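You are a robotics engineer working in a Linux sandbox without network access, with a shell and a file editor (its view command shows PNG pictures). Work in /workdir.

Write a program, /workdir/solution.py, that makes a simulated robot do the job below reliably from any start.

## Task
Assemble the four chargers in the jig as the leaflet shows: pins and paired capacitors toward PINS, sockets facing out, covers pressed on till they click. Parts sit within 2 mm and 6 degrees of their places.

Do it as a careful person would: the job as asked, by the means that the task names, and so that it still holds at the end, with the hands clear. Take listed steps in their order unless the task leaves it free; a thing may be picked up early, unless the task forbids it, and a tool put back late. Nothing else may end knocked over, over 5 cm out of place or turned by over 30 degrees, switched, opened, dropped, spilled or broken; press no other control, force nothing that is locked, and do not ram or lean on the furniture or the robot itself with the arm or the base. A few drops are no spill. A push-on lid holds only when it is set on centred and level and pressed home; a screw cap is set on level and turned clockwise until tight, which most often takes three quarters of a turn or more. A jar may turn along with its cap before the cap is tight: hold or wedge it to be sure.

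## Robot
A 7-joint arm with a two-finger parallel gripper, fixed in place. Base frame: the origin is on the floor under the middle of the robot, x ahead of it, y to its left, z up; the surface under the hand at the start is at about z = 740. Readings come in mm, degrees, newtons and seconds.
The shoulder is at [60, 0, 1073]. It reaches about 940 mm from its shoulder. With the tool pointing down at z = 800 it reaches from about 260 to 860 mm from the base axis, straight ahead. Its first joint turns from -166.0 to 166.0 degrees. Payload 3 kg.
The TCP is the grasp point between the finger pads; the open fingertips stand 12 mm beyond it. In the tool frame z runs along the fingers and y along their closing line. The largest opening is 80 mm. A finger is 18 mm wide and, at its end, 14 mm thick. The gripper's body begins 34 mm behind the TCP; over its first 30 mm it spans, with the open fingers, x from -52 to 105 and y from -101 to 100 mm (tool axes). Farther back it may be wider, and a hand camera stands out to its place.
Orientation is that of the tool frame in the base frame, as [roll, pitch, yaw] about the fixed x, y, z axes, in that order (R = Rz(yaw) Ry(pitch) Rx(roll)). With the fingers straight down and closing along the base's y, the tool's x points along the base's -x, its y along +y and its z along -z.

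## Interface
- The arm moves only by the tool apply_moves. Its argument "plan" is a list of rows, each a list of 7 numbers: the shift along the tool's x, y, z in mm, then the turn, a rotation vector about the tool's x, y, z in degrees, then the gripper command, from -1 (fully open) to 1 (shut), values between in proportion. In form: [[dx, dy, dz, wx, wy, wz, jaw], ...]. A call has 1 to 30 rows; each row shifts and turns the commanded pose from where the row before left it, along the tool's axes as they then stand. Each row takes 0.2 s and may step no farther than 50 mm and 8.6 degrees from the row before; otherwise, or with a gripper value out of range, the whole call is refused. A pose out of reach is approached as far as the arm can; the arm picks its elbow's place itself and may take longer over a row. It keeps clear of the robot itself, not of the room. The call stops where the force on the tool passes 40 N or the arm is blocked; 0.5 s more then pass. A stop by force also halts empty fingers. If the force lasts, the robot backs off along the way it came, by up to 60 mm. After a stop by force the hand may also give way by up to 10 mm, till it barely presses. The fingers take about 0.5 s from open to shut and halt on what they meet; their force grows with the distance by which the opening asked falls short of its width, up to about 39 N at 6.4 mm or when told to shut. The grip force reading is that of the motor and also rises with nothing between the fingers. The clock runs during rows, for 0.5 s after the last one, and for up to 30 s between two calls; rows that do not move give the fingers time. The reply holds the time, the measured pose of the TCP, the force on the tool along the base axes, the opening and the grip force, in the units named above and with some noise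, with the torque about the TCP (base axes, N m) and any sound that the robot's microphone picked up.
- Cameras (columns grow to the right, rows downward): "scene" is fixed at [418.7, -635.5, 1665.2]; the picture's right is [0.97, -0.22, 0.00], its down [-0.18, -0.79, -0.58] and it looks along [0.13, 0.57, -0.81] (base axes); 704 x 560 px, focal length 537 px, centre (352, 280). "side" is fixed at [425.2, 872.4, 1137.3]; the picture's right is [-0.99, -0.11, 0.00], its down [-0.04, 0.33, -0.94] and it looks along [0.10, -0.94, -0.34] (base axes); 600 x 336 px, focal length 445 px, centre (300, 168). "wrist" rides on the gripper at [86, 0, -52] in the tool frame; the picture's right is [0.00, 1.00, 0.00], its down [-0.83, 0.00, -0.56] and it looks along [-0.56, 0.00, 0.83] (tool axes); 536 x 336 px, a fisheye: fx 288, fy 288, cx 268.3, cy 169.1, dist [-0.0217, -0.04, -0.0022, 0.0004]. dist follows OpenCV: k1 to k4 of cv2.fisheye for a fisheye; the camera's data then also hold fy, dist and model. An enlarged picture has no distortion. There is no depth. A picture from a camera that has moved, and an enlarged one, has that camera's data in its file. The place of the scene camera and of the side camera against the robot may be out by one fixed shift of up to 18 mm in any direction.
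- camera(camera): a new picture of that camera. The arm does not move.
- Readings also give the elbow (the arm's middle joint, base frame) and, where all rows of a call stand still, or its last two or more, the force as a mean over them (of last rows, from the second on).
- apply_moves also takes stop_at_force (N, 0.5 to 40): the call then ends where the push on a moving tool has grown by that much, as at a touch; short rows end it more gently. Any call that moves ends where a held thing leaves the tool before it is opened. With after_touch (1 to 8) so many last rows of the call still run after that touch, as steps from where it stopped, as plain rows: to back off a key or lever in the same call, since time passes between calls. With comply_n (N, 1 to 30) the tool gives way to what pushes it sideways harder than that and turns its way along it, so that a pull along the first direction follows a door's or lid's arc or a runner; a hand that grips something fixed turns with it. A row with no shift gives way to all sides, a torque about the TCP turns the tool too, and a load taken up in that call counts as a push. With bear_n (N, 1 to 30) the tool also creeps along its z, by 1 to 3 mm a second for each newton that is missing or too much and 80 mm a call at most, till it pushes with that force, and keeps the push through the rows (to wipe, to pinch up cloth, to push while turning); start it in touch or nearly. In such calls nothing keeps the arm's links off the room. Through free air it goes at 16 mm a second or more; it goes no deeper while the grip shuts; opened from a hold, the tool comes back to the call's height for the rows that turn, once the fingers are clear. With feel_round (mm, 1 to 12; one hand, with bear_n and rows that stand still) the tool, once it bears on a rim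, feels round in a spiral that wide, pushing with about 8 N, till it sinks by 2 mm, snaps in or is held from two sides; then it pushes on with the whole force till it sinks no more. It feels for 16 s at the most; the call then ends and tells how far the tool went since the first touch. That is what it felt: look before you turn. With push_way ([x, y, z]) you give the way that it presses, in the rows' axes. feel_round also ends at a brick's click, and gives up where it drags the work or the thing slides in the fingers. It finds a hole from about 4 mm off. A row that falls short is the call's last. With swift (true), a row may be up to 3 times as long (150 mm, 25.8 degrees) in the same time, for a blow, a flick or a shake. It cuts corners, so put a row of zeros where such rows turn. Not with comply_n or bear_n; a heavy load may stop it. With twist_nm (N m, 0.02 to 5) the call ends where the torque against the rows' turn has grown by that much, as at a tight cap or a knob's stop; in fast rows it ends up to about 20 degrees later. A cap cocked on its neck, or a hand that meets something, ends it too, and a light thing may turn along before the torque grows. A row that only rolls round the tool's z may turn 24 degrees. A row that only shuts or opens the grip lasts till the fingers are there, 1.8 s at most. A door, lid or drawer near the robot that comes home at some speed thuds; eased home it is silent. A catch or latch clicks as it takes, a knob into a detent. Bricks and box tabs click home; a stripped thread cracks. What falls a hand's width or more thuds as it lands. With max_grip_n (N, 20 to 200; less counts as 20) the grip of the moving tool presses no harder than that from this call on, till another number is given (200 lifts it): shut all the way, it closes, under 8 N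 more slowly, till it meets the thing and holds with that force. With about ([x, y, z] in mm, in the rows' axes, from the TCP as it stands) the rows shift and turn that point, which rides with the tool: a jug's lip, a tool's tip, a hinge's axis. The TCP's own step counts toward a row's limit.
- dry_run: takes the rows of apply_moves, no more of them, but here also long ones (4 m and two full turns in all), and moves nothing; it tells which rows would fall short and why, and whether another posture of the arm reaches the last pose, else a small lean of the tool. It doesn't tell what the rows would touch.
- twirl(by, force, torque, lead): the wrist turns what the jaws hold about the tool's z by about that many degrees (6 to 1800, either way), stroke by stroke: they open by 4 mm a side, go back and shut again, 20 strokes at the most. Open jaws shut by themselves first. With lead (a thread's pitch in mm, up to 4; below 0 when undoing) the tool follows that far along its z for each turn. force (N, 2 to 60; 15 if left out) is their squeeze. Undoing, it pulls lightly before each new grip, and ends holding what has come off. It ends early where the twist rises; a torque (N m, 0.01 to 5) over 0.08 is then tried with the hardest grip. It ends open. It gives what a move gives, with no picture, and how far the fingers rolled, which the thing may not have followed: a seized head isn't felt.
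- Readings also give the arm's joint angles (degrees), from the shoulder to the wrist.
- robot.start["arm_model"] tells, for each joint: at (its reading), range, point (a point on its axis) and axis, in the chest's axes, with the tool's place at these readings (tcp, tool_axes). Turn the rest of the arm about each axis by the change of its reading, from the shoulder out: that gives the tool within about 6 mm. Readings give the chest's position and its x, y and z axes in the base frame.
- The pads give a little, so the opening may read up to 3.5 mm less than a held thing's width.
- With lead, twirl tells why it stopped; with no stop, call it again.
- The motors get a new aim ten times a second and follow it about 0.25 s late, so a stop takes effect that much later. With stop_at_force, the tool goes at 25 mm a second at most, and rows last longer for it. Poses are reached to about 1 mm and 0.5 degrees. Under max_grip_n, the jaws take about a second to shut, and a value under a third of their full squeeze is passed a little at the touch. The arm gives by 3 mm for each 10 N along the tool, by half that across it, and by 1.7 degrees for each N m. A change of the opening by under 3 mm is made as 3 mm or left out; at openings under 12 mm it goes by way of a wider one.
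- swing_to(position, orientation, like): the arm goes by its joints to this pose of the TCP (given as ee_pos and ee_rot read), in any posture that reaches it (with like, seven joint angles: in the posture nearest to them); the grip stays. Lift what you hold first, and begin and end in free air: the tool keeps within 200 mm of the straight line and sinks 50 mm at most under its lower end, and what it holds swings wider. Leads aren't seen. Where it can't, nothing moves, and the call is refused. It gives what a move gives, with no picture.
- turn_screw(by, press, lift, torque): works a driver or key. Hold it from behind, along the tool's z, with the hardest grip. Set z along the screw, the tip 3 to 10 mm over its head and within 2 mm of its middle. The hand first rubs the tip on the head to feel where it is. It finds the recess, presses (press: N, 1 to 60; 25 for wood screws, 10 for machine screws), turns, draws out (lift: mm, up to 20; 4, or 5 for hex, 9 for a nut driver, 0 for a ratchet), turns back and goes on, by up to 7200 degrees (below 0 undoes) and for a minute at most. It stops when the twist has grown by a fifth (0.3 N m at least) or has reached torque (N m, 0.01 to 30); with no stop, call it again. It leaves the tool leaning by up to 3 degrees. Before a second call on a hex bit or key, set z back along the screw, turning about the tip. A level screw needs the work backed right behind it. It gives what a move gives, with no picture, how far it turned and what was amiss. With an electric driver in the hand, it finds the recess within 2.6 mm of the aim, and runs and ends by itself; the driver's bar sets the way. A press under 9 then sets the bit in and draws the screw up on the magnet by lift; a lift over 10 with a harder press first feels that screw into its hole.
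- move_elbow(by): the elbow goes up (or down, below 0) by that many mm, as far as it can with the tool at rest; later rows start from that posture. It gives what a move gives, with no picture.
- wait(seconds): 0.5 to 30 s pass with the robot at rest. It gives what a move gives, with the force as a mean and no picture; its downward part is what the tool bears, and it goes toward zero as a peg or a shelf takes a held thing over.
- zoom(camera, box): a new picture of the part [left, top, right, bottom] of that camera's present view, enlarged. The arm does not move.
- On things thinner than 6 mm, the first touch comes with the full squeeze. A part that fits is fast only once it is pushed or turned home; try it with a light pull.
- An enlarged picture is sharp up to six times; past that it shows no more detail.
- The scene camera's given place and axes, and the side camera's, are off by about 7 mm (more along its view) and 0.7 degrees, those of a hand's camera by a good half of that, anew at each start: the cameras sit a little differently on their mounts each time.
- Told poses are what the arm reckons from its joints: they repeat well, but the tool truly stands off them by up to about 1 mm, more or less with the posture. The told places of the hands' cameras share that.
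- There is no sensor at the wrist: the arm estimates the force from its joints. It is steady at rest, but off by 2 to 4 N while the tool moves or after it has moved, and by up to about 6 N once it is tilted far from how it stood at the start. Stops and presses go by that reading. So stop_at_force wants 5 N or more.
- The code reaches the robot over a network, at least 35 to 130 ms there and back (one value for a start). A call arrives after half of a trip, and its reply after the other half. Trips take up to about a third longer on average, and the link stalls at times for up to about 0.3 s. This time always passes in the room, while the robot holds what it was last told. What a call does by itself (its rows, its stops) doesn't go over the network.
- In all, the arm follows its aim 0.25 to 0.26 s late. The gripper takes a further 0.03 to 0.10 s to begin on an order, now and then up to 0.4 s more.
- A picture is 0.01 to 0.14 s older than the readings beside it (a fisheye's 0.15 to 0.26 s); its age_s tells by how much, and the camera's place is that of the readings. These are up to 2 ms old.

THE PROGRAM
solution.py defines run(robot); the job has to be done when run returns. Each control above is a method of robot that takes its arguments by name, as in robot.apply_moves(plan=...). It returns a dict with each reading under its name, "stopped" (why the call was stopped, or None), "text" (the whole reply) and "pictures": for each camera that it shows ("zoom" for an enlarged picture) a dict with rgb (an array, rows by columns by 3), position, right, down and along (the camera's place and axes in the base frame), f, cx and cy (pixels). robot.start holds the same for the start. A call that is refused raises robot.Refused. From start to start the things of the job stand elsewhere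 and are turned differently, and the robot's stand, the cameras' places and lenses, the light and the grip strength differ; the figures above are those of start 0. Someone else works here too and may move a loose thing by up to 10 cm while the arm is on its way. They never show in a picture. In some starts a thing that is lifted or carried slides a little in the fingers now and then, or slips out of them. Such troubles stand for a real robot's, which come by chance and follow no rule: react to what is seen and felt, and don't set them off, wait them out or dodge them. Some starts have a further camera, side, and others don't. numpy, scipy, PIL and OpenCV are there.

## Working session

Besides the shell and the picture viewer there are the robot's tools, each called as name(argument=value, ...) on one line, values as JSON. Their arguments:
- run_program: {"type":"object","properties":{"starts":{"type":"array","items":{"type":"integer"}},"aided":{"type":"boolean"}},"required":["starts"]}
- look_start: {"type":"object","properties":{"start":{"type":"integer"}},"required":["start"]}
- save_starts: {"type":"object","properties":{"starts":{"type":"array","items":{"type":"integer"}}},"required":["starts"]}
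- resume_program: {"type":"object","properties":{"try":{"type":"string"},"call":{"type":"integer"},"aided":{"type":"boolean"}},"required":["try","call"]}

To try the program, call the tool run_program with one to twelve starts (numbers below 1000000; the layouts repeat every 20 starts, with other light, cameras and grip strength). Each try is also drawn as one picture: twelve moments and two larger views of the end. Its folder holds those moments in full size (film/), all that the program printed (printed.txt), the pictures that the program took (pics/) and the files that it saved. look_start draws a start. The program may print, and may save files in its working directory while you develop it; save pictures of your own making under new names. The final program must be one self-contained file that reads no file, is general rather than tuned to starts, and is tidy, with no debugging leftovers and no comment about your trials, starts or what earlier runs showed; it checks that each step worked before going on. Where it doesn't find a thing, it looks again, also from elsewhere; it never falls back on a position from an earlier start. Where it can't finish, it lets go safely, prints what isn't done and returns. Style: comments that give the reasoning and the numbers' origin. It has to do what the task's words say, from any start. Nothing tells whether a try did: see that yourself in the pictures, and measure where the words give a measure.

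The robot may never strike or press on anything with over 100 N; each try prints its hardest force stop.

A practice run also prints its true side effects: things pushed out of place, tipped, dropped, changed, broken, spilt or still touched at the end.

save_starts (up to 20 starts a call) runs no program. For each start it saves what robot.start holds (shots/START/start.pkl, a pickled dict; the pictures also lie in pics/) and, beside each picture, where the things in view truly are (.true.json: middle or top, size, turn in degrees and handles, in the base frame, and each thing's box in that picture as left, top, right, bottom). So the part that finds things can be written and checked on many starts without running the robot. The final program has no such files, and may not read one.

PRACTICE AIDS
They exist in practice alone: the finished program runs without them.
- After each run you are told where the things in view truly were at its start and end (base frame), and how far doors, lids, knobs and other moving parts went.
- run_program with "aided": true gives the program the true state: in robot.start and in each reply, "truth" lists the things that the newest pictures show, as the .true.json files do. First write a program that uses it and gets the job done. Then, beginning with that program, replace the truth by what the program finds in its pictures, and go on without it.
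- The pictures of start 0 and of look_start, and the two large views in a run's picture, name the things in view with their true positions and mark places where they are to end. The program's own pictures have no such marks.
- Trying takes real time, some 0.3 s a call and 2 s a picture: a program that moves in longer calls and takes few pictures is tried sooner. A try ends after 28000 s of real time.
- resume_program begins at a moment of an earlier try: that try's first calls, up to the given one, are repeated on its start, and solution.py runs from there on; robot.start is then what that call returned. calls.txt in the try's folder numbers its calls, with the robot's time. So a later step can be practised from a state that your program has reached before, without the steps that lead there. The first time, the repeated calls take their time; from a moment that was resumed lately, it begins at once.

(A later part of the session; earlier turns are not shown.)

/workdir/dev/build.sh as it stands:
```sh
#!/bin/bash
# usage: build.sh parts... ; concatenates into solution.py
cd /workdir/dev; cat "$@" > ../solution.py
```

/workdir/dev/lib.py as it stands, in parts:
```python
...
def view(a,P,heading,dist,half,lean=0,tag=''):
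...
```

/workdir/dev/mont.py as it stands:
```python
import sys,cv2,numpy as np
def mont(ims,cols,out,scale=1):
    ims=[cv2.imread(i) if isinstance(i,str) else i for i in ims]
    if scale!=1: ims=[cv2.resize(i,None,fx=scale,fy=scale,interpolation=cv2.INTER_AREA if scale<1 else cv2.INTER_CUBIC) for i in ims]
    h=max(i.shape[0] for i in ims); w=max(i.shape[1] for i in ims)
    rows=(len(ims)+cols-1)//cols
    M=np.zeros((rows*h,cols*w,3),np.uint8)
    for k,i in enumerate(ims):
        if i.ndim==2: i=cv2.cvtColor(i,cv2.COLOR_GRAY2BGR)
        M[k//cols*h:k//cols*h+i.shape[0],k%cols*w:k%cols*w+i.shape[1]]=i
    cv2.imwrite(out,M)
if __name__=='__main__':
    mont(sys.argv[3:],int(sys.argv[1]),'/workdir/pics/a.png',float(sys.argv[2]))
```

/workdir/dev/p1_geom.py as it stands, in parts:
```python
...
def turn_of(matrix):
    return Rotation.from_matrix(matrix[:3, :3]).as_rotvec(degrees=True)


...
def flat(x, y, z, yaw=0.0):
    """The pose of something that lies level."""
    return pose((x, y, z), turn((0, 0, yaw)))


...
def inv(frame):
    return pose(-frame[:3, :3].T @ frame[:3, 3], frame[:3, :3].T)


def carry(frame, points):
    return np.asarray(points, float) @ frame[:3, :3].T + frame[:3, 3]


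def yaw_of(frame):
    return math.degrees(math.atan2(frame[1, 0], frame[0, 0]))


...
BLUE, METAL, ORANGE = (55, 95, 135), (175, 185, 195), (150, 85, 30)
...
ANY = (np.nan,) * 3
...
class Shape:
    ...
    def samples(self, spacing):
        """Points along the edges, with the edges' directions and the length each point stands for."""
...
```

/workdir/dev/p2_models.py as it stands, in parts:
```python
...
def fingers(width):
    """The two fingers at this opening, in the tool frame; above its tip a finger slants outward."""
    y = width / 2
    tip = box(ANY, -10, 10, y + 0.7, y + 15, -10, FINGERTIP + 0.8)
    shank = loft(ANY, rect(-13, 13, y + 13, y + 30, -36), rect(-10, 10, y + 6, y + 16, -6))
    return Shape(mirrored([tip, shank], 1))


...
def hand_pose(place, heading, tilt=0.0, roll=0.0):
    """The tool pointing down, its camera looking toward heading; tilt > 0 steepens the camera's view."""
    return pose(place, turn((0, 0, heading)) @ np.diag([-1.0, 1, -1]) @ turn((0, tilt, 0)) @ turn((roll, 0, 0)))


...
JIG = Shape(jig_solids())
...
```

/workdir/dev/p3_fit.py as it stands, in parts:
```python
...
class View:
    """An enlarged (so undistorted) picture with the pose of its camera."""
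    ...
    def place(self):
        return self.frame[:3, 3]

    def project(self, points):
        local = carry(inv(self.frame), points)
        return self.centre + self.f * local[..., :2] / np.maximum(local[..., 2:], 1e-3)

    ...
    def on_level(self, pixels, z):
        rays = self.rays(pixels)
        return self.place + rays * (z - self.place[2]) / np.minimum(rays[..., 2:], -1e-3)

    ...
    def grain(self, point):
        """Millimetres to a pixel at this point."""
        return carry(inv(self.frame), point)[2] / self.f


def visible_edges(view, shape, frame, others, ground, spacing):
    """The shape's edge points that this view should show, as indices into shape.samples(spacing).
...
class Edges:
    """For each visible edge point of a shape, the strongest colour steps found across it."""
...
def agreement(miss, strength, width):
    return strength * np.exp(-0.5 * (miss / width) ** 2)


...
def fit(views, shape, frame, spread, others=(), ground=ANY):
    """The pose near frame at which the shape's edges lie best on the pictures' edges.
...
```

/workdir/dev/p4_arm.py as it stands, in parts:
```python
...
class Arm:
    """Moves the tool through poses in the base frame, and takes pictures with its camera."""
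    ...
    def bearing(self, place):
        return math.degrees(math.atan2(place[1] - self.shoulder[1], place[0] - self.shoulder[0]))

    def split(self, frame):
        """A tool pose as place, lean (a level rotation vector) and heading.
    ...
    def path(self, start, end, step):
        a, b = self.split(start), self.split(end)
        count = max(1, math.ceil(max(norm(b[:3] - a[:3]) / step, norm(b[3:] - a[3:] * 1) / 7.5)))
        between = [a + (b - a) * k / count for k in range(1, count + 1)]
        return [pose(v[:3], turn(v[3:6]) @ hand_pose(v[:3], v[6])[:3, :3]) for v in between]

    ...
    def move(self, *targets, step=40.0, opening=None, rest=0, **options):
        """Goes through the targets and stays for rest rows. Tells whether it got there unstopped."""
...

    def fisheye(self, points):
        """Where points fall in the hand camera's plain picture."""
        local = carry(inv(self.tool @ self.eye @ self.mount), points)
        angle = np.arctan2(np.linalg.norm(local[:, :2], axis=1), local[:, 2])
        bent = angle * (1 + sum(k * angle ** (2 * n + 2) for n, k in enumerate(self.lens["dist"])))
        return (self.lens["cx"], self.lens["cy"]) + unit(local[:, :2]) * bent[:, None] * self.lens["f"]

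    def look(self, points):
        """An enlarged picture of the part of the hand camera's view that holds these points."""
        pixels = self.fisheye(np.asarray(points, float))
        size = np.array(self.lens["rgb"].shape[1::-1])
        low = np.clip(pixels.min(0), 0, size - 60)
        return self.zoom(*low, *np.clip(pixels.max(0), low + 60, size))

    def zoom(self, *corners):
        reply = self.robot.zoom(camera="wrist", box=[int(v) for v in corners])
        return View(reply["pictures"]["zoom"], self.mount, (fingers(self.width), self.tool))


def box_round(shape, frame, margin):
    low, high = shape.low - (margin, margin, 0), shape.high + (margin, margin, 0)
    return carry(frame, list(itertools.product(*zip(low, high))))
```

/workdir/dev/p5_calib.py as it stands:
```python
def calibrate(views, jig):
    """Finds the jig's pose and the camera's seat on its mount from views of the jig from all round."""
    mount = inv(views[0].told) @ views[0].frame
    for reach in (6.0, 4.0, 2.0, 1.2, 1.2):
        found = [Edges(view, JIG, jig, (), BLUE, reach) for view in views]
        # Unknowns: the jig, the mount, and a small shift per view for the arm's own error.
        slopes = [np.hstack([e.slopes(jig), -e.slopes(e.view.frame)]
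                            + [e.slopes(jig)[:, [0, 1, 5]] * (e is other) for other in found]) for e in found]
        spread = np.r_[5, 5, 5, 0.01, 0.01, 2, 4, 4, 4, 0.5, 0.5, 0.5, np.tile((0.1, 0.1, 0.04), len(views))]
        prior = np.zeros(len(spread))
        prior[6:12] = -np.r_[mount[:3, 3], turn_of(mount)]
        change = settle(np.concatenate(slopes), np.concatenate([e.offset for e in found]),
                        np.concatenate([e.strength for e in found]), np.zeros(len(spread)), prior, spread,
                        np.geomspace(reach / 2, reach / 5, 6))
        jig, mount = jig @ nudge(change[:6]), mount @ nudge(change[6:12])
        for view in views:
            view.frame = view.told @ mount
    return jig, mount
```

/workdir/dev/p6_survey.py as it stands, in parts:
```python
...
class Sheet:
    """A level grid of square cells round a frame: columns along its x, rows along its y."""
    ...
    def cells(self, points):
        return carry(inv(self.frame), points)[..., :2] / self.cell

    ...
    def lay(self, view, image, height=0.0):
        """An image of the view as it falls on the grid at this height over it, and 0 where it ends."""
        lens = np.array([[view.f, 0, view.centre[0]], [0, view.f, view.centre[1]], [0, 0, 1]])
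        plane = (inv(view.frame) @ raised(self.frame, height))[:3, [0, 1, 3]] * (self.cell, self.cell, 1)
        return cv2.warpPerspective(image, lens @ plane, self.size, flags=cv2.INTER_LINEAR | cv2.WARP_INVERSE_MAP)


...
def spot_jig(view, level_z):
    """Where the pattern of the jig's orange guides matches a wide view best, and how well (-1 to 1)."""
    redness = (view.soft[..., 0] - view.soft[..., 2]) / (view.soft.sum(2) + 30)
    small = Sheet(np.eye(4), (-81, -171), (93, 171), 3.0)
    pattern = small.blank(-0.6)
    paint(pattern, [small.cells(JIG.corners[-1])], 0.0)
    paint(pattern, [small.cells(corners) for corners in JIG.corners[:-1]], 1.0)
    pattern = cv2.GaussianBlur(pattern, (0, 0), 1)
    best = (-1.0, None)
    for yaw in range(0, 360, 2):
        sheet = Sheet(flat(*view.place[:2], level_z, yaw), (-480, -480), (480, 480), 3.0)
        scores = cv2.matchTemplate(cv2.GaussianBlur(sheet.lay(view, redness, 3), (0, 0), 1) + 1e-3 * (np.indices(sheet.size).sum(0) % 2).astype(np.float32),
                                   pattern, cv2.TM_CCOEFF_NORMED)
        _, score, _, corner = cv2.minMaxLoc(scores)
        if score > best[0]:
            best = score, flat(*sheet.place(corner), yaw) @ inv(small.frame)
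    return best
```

View /workdir/pics/a.png

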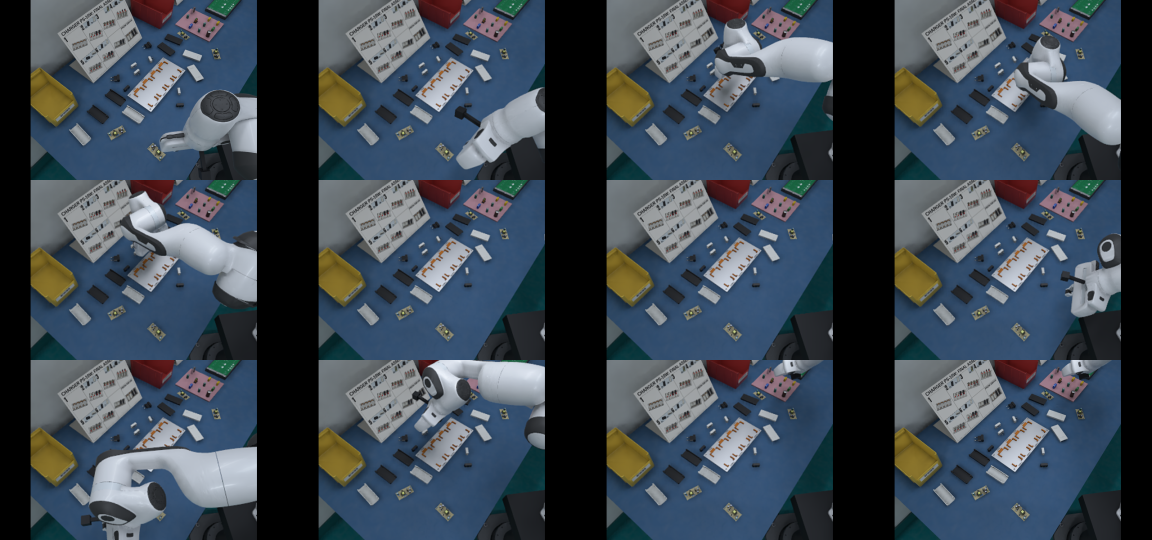

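```bash
cd /workdir/dev; cat > env.py <<'EOF'
import sys,os,glob,pickle,json,time
sys.path.insert(0,'/workdir/dev')
for _p in sorted(glob.glob('/workdir/dev/p[0-9]_*.py')): exec(compile(open(_p).read(),_p,'exec'))
from mont import mont
np.set_printoptions(suppress=True,precision=2,linewidth=160)
def f6(F): return np.r_[F[:3,3],turn_of(F)].round(2).tolist()
def mkview(d,mount,width=0):
    v=View.__new__(View); v.rgb=cv2.imdecode(d['rgb'],1); v.f=d['f']; v.centre=d['centre']; v.told=d['told']; v.frame=v.told@mount
    v.soft=cv2.GaussianBlur(v.rgb.astype(np.float32),(0,0),0.8); v.hand=(fingers(d.get('width',width)),d['tool']); return v
def load(run):
    D=pickle.load(open(glob.glob(f'/workdir/runs/{run}*/survey.pkl')[0],'rb')); m=D['mount']
    return D['jig'],m,mkview(D['wide'],m),[mkview(d,m) for d in D['cal']],[mkview(d,m) for d in D['survey']]
def draw(view,shape,frame,others=(),ground=ANY,im=None,col=(0,255,0),up=1):
    if im is None: im=cv2.resize(view.rgb[...,::-1].copy(),None,fx=up,fy=up,interpolation=cv2.INTER_CUBIC)
    sp=max(.5,3*view.grain(carry(frame,shape.middle)))
    i,_,_=visible_edges(view,shape,frame,others,ground,sp)
    for u,v in (view.project(carry(frame,shape.samples(sp)[0][i]))+.5)*up-.5: im[int(round(v)),int(round(u))]=col
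    return im
def truth(i):
    T={}
    for f in glob.glob(f'/workdir/shots/{i%20}/pics/*.true.json'):
        for t in json.load(open(f))['things']: T[(t['name'],tuple(t['centre']))]=t
    return list(T.values())
EOF
python3 - <<'EOF'
from env import *
jig,m,w,cal,S=load('011')
for v in [w]+cal+S[::2]: print(v.hand[1][:3,3],v.hand[1][:3,2],v.place,v.frame[:3,2],round(v.f))
mont([v.rgb[...,::-1] for v in [w,cal[0],cal[2],S[2],S[3],S[12],S[13],S[14]]],4,'/workdir/pics/a.png',0.6)
EOF
```

```text
[  58.8  476.6 1048.4] [ 0.    0.56 -0.83] [  56.41  516.52 1140.48] [ 0.01  0.   -1.  ] 125
[478.3 466.1 863.3] [-0. -0. -1.] [541.88 522.51 916.46] [-0.42 -0.37 -0.83] 514
[475.1 431.3 863.7] [-0. -0. -1.] [531.21 367.54 917.54] [-0.37  0.41 -0.83] 555
[425.  422.1 857.9] [ 0.14  0.11 -0.98] [354.01 360.24 895.94] [ 0.52  0.46 -0.72] 507
[440.4 467.1 863.7] [ 0. -0. -1.] [373.36 520.83 916.86] [ 0.43 -0.35 -0.83] 546
[478.3 467.2 864.1] [-0.32 -0.27 -0.91] [437.47 430.55 948.62] [ 0.11  0.11 -0.99] 630
[414.  -52.7 949.9] [ 0.56 -0.08 -0.83] [ 453.38  -57.01 1041.98] [-0.   -0.01 -1.  ] 125
[369.8 175.7 949.6] [ 0.48  0.28 -0.83] [ 403.99  196.73 1041.6 ] [ 0.   -0.01 -1.  ] 125
[195.2 328.6 949.8] [ 0.21  0.52 -0.83] [ 208.68  366.82 1041.59] [ 0.01 -0.01 -1.  ] 125
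[-36.3 340.8 949.7] [-0.15  0.53 -0.83] [ -49.59  379.35 1041.69] [ 0.01 -0.   -1.  ] 125
[ 48.8 707.  948.3] [-0.01  0.56 -0.83] [  45.67  746.37 1040.87] [ 0.01  0.01 -1.  ] 125
[282.5 672.2 948.7] [ 0.18  0.54 -0.82] [ 292.38  709.85 1041.15] [ 0.02  0.   -1.  ] 125
[499.6 553.7 948.1] [ 0.35  0.44 -0.83] [ 522.76  585.65 1040.48] [ 0.01 -0.   -1.  ] 125
[676.  351.5 948.4] [ 0.5   0.28 -0.82] [ 708.87  371.94 1040.96] [ 0.02 -0.01 -1.  ] 125
[754.9 128.  948.1] [ 0.55  0.1  -0.83] [ 793.44  137.33 1039.98] [ 0.   -0.01 -1.  ] 125
```

View /workdir/pics/a.png

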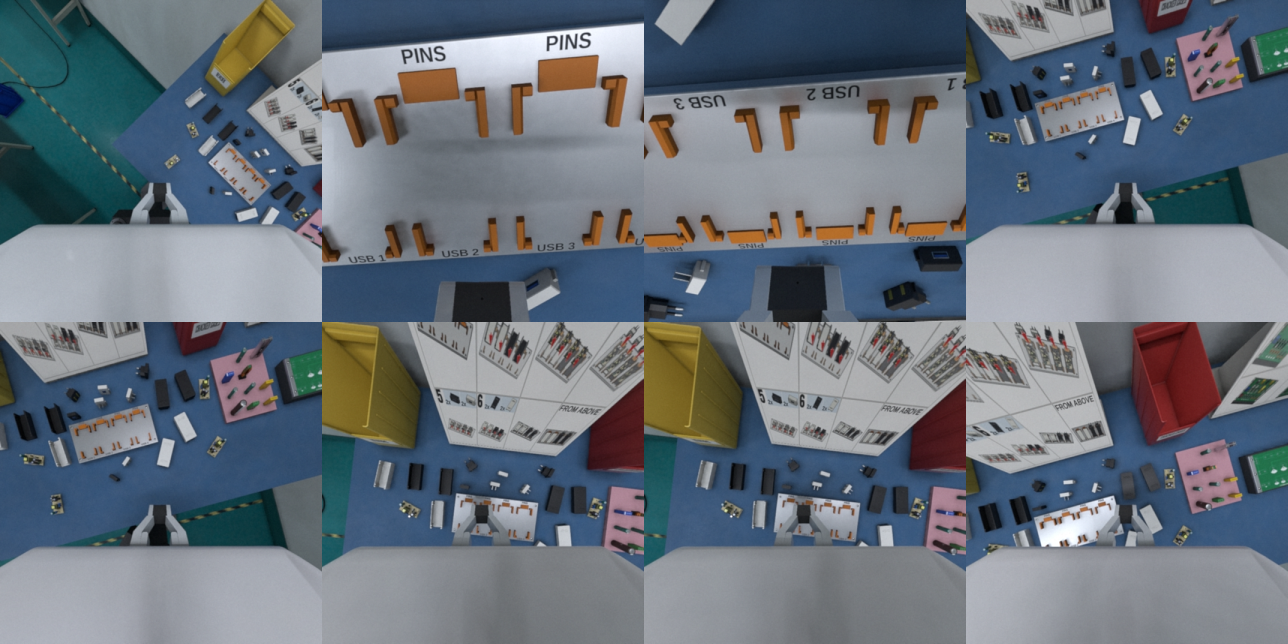

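```bash
cd /workdir/dev; cat > x3.py <<'EOF'
def lookout(a,bearing,radius,z,tilt=34,h=180):
    T=hand_pose((0,0,0),bearing+h,tilt)
    T[:3,3]=carry(flat(*a.shoulder[:2],z,bearing),(radius,0,0))-(T@a.eye)[:3,3]
    return T
def run(robot):
    np.set_printoptions(suppress=True,precision=2)
    a=Arm(robot)
    def go(*x,**k):
        ok=a.move(lookout(a,*x,**k),opening=0,rest=2); print(x,k,ok,a.reply['joint angles'],a.reply['elbow'],[l for l in a.reply['text'].split('\n') if 'short' in l or 'reach' in l])
    go(0,520,1140)
    for b in ((0,68,200,268),(20,48,260,288),(68,0,404,336),(100,0,436,336),(120,20,416,316),(0,20,268,240),(40,0,280,240)):
        v=a.zoom(*b); print(b,round(v.f),v.centre,v.frame[:3,2])
    go(-30,400,1040); go(30,400,1040); go(30,600,1040); go(30,700,1040); go(30,760,1040);go(0,760,1040); go(0,800,1040)
EOF
./build.sh p1_geom.py p2_models.py p3_fit.py p4_arm.py p5_calib.py p6_survey.py x3.py
```

```text
(no output)
```

resume_program(try="009_start0", call=0)

```text
refused: call: 1 to 182 in that try
```

run_program(starts=[0])

```text
start 0: the program ran to its end; ended at 23 s after 15 calls; force stops 0; side effects: none; picture: runs/012_start0/film.png
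truly, at the start (base frame, mm): white lower shell middle [453.0, 61.0, 747.0], turned -104.0 degrees; charger board middle [600.0, 221.0, 749.0], turned 16.0 degrees; flat pin block middle [676.0, 129.0, 749.0], turned 96.0 degrees; white socket block middle [840.0, 176.0, 749.0], turned -115.0 degrees; white lower shell middle [467.0, 188.0, 747.0], turned -60.0 degrees; charger board middle [469.0, -426.0, 749.0], turned -84.0 degrees; flat pin block middle [829.0, -106.0, 749.0], turned 112.0 degrees; white socket block middle [837.0, 57.0, 749.0], turned 65.0 degrees; black lower shell middle [724.0, 338.0, 747.0], turned -51.0 degrees; charger board middle [534.0, 313.0, 749.0], turned 79.0 degrees; round pin block middle [755.0, 22.0, 749.0], turned -56.0 degrees; black socket block middle [807.0, -158.0, 749.0], turned 168.0 degrees; black lower shell middle [749.0, 193.0, 747.0], turned 4.0 degrees; charger board middle [751.0, -445.0, 749.0], turned -157.0 degrees; round pin block middle [737.0, -231.0, 749.0], turned -176.0 degrees; black socket block middle [400.0, -214.0, 749.0], turned -131.0 degrees
truly, at the end (base frame, mm): white lower shell middle [453.0, 61.0, 747.0], turned -104.0 degrees; charger board middle [600.0, 221.0, 749.0], turned 16.0 degrees; flat pin block middle [676.0, 129.0, 749.0], turned 96.0 degrees; white socket block middle [840.0, 176.0, 749.0], turned -115.0 degrees; white lower shell middle [467.0, 188.0, 747.0], turned -60.0 degrees; charger board middle [469.0, -426.0, 749.0], turned -84.0 degrees; flat pin block middle [829.0, -106.0, 749.0], turned 112.0 degrees; white socket block middle [837.0, 57.0, 749.0], turned 65.0 degrees; black lower shell middle [724.0, 338.0, 747.0], turned -51.0 degrees; charger board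 middle [534.0, 313.0, 749.0], turned 79.0 degrees; round pin block middle [755.0, 22.0, 749.0], turned -56.0 degrees; black socket block middle [807.0, -158.0, 749.0], turned 168.0 degrees; black lower shell middle [749.0, 193.0, 747.0], turned 4.0 degrees; charger board middle [751.0, -445.0, 749.0], turned -157.0 degrees; round pin block middle [737.0, -231.0, 749.0], turned -176.0 degrees; black socket block middle [400.0, -214.0, 749.0], turned -131.0 degrees
(0, 520, 1140) {} True [30.6, -23.4, -36.8, 154.8, -42.2, 13.5, -149.5] [29.1, -75.9, 1389.1] []
(0, 68, 200, 268) 348 [619.5 270.7] [-0.01  0.   -1.  ]
(20, 48, 260, 288) 364 [545.9 270.6] [-0.01  0.   -1.  ]
(68, 0, 404, 336) 291 [338.6 270.2] [-0.01  0.   -1.  ]
(100, 0, 436, 336) 327 [268.  269.9] [-0.01  0.   -1.  ]
(120, 20, 416, 316) 410 [268. 270.] [-0.01  0.   -1.  ]
(0, 20, 268, 240) 208 [445.1 445.1] [-0.01  0.   -1.  ]
(40, 0, 280, 240) 351 [518.8 398.6] [-0.01  0.   -1.  ]
(-30, 400, 1040) {} True [-20.5, -20.6, -29.4, 165.5, -109.9, -1.7, -90.8] [3.9, -23.1, 1394.1] []
(30, 400, 1040) {} True [-9.3, -21.8, 19.5, 173.6, -71.4, -18.7, -123.2] [20.0, 34.2, 1395.1] []
(30, 600, 1040) {} False [-31.0, 0.3, 59.2, 156.0, -6.7, -10.1, -175.0] [134.0, 38.1, 1389.0] ["out of reach, approached as far as the arm can: row 4 (row 4: the arm can't take that pose from this posture; short by 15.0 mm and 0.0 degrees)"]
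(30, 700, 1040) {} True [35.6, 19.7, -4.4, 126.0, 9.3, 0.3, -187.3] [213.1, 101.9, 1343.1] []
(30, 760, 1040) {} True [34.8, 27.5, -4.4, 112.9, 7.6, 5.7, -185.7] [243.1, 120.0, 1315.1] []
(0, 760, 1040) {} True [8.4, 27.6, -7.4, 112.7, 15.1, 6.0, -191.8] [277.9, 21.0, 1315.2] []
(0, 800, 1040) {} True [7.8, 33.3, -7.6, 102.8, 13.5, 10.2, -190.0] [301.0, 22.0, 1292.0] []
```

```bash
cd /workdir/dev; python3 - <<'EOF'
from env import *
jig,m,w,cal,S=load('011')
def sup(v,J,wd=.3):
    e=Edges(v,JIG,J,(),BLUE,1.2); return agreement(e.offset,e.strength,wd).max(1).mean()
print([round(sup(v,jig),2) for v in cal])
for k in range(3):
    jig,m=calibrate(cal,jig); print(f6(jig),f6(m),[round(sup(v,jig),2) for v in cal])
for v in cal: print(f6(inv(jig)@fit([v],JIG,jig,(1,1,1,.01,.01,.5),(),BLUE)[0]))
EOF
```

```text
[np.float64(0.16), np.float64(0.09), np.float64(0.23), np.float64(0.1), np.float64(0.13)]
[458.81, 458.84, 749.5, 0.06, 0.06, 44.81] [1.32, 0.41, -1.71, -0.04, 0.08, 0.14] [np.float64(0.3), np.float64(0.28), np.float64(0.25), np.float64(0.23), np.float64(0.29)]
[458.87, 458.77, 749.49, 0.14, 0.12, 44.85] [1.42, 0.21, -1.69, -0.09, 0.07, 0.11] [np.float64(0.31), np.float64(0.28), np.float64(0.27), np.float64(0.24), np.float64(0.27)]
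[458.9, 458.75, 749.48, 0.19, 0.16, 44.82] [1.5, 0.19, -1.67, -0.09, 0.05, 0.13] [np.float64(0.31), np.float64(0.29), np.float64(0.28), np.float64(0.24), np.float64(0.27)]
[-0.04, 0.24, 0.1, 0.0, 0.0, -0.0]
[0.16, 0.11, 0.18, 0.0, -0.0, 0.06]
[-0.21, -0.41, -0.11, 0.0, -0.0, -0.08]
[0.48, -0.74, -0.63, -0.0, 0.0, -0.02]
[-0.11, 0.65, 0.3, 0.0, -0.0, -0.04]
```

```bash
cd /workdir/dev; python3 - <<'EOF'
from env import *
jig,m,w,cal,S=load('011')
for k in range(2): jig,m=calibrate(cal,jig)
mont([draw(v,JIG,jig) for v in (cal[0],cal[4])],2,'/workdir/pics/a.png',1)
EOF
```

```text
(no output)
```

View /workdir/pics/a.png

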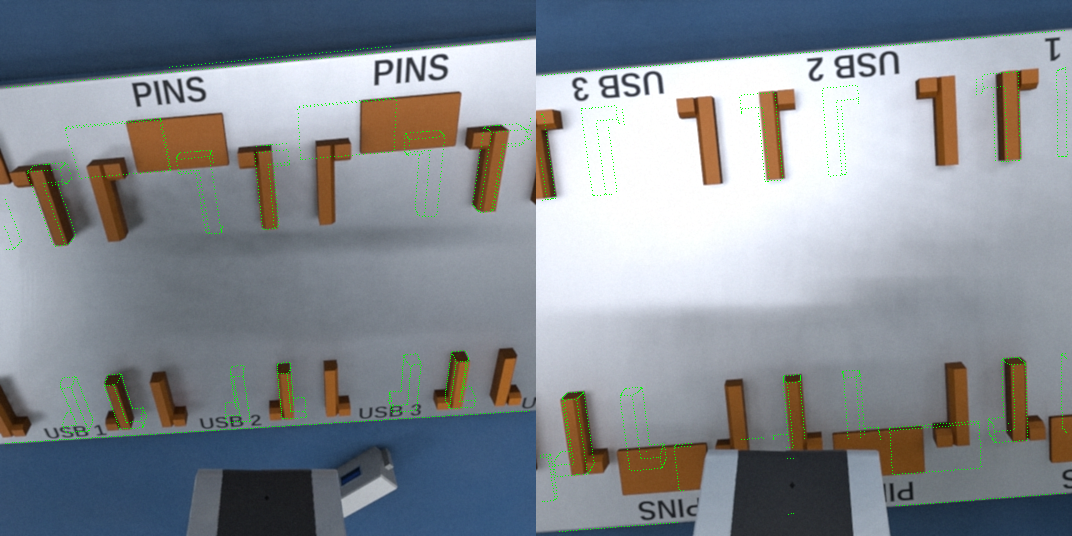

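```bash
cd /workdir/dev; python3 - <<'EOF'
from env import *
jig,m,w,cal,S=load('011')
w.frame=w.told
t=time.time(); s,J=spot_jig(w,750); print(s,f6(J),time.time()-t)
sh=Sheet(J,(-200,-250),(200,250),1.0)
im=sh.lay(w,w.rgb[...,::-1].copy(),3)
for c in JIG.corners: cv2.polylines(im,[cv2.convexHull(sh.cells(carry(J,c)).round().astype(np.int32))],True,(0,255,0))
red=(w.soft[..., 0] - w.soft[..., 2]) / (w.soft.sum(2) + 30)
mont([im,np.clip(128+sh.lay(w,red,3)*300,0,255).astype(np.uint8)],2,'/workdir/pics/a.png',1)
for v in S[::2]:
    v.frame=v.told; s,J=spot_jig(v,750); print(round(s,2),f6(J))
EOF
```

```text
0.7375719547271729 [458.96, 451.79, 750.0, 0.0, 0.0, 40.0] 0.8522608280181885
0.69 [482.71, 433.13, 750.0, 0.0, 0.0, 48.0]
0.94 [472.64, 443.48, 750.0, 0.0, 0.0, 44.0]
0.93 [471.27, 444.38, 750.0, 0.0, 0.0, 44.0]
0.54 [411.0, 488.93, 750.0, 0.0, 0.0, 48.0]
0.5 [62.59, 1088.43, 750.0, 0.0, 0.0, 46.0]
0.81 [471.13, 449.37, 750.0, 0.0, 0.0, 46.0]
0.86 [474.31, 449.39, 750.0, 0.0, 0.0, 44.0]
0.8 [475.41, 447.86, 750.0, 0.0, 0.0, 44.0]
0.49 [1245.87, 140.98, 750.0, 0.0, 0.0, 44.0]
```

View /workdir/pics/a.png

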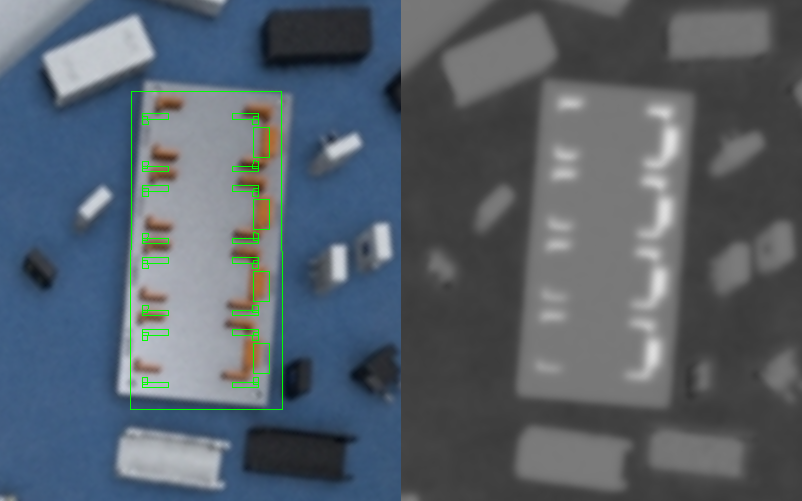

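```bash
cd /workdir/dev; python3 - <<'EOF'
s=open('p6_survey.py').read()
i=s.index('    best = (-1.0, None)')
s=s[:i]+'''    best = (-1.0, None)
    middle = view.on_level(np.array(view.rgb.shape[1::-1]) / 2, level_z)
    for yaw in range(0, 360, 2):
        sheet = Sheet(flat(*middle, yaw), (-540, -540), (540, 540), 3.0)
        laid = cv2.GaussianBlur(sheet.lay(view, redness, 3), (0, 0), 1)
        _, score, _, corner = cv2.minMaxLoc(cv2.matchTemplate(laid, pattern, cv2.TM_CCOEFF_NORMED))
        if score > best[0]:
            best = score, flat(*sheet.place(corner), yaw) @ inv(small.frame)
    return best
'''
open('p6_survey.py','w').write(s)
s=open('p5_calib.py').read()
s=s.replace("spread = np.r_[5, 5, 5, 0.01, 0.01, 2,","spread = np.r_[5, 5, 5, 1e-4, 1e-4, 2,")
s=s.replace('''    return jig, mount
''','''    return jig, mount, float(np.mean([agreement(e.offset, e.strength, 0.7).max(1).mean() for e in found]))
''')
open('p5_calib.py','w').write(s)
s=open('p4_arm.py').read()
s=s.replace('''    def fisheye(self, points):''','''    def viewing(self, point, heading, tilt, distance):
        """The tool's pose at which the camera looks straight at the point from this distance."""
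        camera = hand_pose((0, 0, 0), heading, tilt) @ self.eye
        return hand_pose(point - camera[:3, 3] - distance * camera[:3, 2], heading, tilt)

    def fisheye(self, points):''')
open('p4_arm.py','w').write(s)
EOF
cat > x2.py <<'EOF'
import pickle
def f6(F): return np.r_[F[:3,3],turn_of(F)].round(2).tolist()
def lookout(a,bearing,radius,z,h,tilt):
    return a.viewing(carry(flat(*a.shoulder[:2],z,bearing),(radius,0,0)),bearing+h,tilt,0)
def run(robot):
    np.set_printoptions(suppress=True,precision=2)
    a=Arm(robot); out={}
    def go(T,**k):
        if not a.move(T,rest=2,**k): print('fail',f6(T),a.reply['joint angles'],a.reply['stopped'])
    b=a.bearing(a.tool[:3,3])
    go(lookout(a,b,440,740+380,0,20),opening=0)
    v=a.zoom(30,160,506,180); s,jig=spot_jig(v,750)
    go(a.viewing(jig[:3,3],a.bearing(jig[:3,3]),20,330))
    v=a.look(box_round(JIG,jig,30)); s2,jig=spot_jig(v,750); j2=jig
    jig,s3=fit([v],JIG,jig,(2,2,2,1e-4,1e-4,1),(),BLUE)
    out['wide']=v
    views=[]
    for h,t in ((180,0),(90,0),(0,-10),(-80,0),(0,25)):
        go(a.viewing(jig[:3,3],yaw_of(jig)+h,t,200)); views.append(a.look(carry(jig,[(x,y,0) for x in(-70,80) for y in (-80,80)])))
    j3=jig
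    jig,a.mount,s4=calibrate(views,jig); print(np.round([s,s2,s3,s4],2),(inv(jig)@j3)[:3,3],'jig',jig[:3,3],round(yaw_of(jig),1),'mount',f6(a.mount))
    out['cal']=views
    b=a.bearing(jig[:3,3]); views=[]
    for r,h,t,ds in ((380,0,20,(-51,-17,17,51)),(620,0,15,(39,13,-13,-39)),(830,180,10,(-40,-20,0,20,40))):
      for d in ds:
        go(lookout(a,b+d,r,jig[2,3]+290,h,t),step=50)
        views+=[a.zoom(14,140,288,150),a.zoom(248,140,522,150)]
    def plain(v): return dict(rgb=cv2.imencode('.png',v.rgb)[1],f=v.f,centre=v.centre,told=v.told,tool=v.hand[1])
    pickle.dump(dict(jig=jig,mount=a.mount,wide=plain(out['wide']),cal=[plain(v) for v in out['cal']],survey=[plain(v) for v in views]),open('survey.pkl','wb'))
EOF
./build.sh p1_geom.py p2_models.py p3_fit.py p4_arm.py p5_calib.py p6_survey.py x2.py
```

```text
(no output)
```

run_program(starts=[24])

```text
start 24: the program ran to its end; ended at 64 s after 53 calls; force stops 0; side effects: none; picture: runs/013_start24/film.png
truly, at the start (base frame, mm): white lower shell middle [402.0, 39.0, 747.0], turned 172.0 degrees; charger board middle [550.0, 172.0, 749.0], turned -93.0 degrees; flat pin block middle [801.0, -293.0, 749.0], turned 90.0 degrees; white socket block middle [416.0, -117.0, 749.0], turned 42.0 degrees; white lower shell middle [559.0, 336.0, 747.0], turned -59.0 degrees; charger board middle [637.0, -552.0, 749.0], turned 78.0 degrees; flat pin block middle [748.0, -304.0, 749.0], turned 95.0 degrees; white socket block middle [740.0, -150.0, 749.0], turned 67.0 degrees; black lower shell middle [603.0, 46.0, 747.0], turned -99.0 degrees; charger board middle [719.0, 191.0, 749.0], turned -87.0 degrees; round pin block middle [769.0, 73.0, 749.0], turned -92.0 degrees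; black socket block middle [850.0, 135.0, 749.0], turned -69.0 degrees; black lower shell middle [799.0, -48.0, 747.0], turned 29.0 degrees; charger board middle [745.0, -543.0, 749.0], turned 0.0 degrees; round pin block middle [747.0, -224.0, 749.0], turned 68.0 degrees; black socket block middle [703.0, -67.0, 749.0], turned -51.0 degrees
truly, at the end (base frame, mm): white lower shell middle [402.0, 39.0, 747.0], turned 172.0 degrees; charger board middle [550.0, 172.0, 749.0], turned -93.0 degrees; flat pin block middle [801.0, -293.0, 749.0], turned 90.0 degrees; white socket block middle [416.0, -117.0, 749.0], turned 42.0 degrees; white lower shell middle [559.0, 336.0, 747.0], turned -59.0 degrees; charger board middle [637.0, -552.0, 749.0], turned 78.0 degrees; flat pin block middle [748.0, -304.0, 749.0], turned 95.0 degrees; white socket block middle [740.0, -150.0, 749.0], turned 67.0 degrees; black lower shell middle [603.0, 46.0, 747.0], turned -99.0 degrees; charger board middle [719.0, 191.0, 749.0], turned -87.0 degrees; round pin block middle [769.0, 73.0, 749.0], turned -92.0 degrees; black socket block middle [850.0, 135.0, 749.0], turned -69.0 degrees; black lower shell middle [799.0, -48.0, 747.0], turned 29.0 degrees; charger board middle [745.0, -543.0, 749.0], turned 0.0 degrees; round pin block middle [747.0, -224.0, 749.0], turned 68.0 degrees; black socket block middle [703.0, -67.0, 749.0], turned -51.0 degrees
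fail [101.07, 71.52, 992.09, 81.27, -140.24, 14.33] [38.0, -68.1, -22.0, 173.7, -23.0, 90.8, -4.1] None
[1.   1.   0.   0.08] [ 1.98  1.31 -7.75] jig [ 435.86 -217.01  757.75] -0.1 mount [-2.22, 2.88, -2.67, -0.01, 0.27, 0.01]
```

```bash
cd /workdir/dev; python3 - <<'EOF'
from env import *
jig,m,w,cal,S=load('013')
print([ (round(v.f),v.centre) for v in S[:2]])
mont([v.rgb[...,::-1] for v in [S[2],S[3],S[10],S[11],S[18],S[19],S[24],S[25]]],4,'/workdir/pics/a.png',0.6)
EOF
```

```text
[(378, array([509.4, 309.1])), (379, array([ 26.2, 309.1]))]
```

View /workdir/pics/a.png

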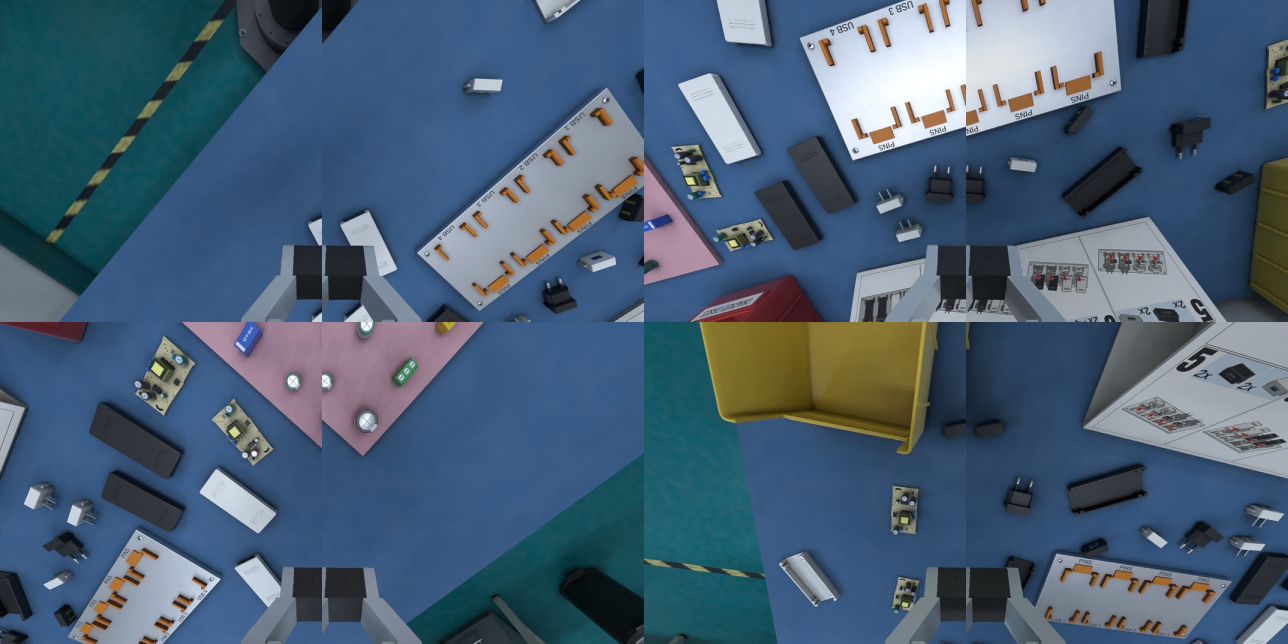

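```bash
cd /workdir/dev; python3 - <<'EOF'
s=open('p6_survey.py').read()
s=s.replace('''        laid = cv2.GaussianBlur(sheet.lay(view, redness, 3), (0, 0), 1)
''','''        laid = cv2.GaussianBlur(sheet.lay(view, redness, 3), (0, 0), 1)
        laid[::2] += 0.02                   # faint stripes, or the match would be undefined on blank ground
''')
open('p6_survey.py','w').write(s)
EOF
python3 - <<'EOF'
from env import *
from PIL import Image
for n in sorted(glob.glob('/workdir/runs/013_start24/pics/*zoom.json'))[:1]:
    p=json.load(open(n)); p['rgb']=cv2.imread(n[:-4]+'png')[...,::-1]
    v=View(p,np.eye(4),None); s,J=spot_jig(v,750); print(s,f6(J))
EOF
./build.sh p1_geom.py p2_models.py p3_fit.py p4_arm.py p5_calib.py p6_survey.py x2.py
```

```text
0.9416313767433167 [596.77, -167.49, 750.0, 0.0, 0.0, 0.0]
```

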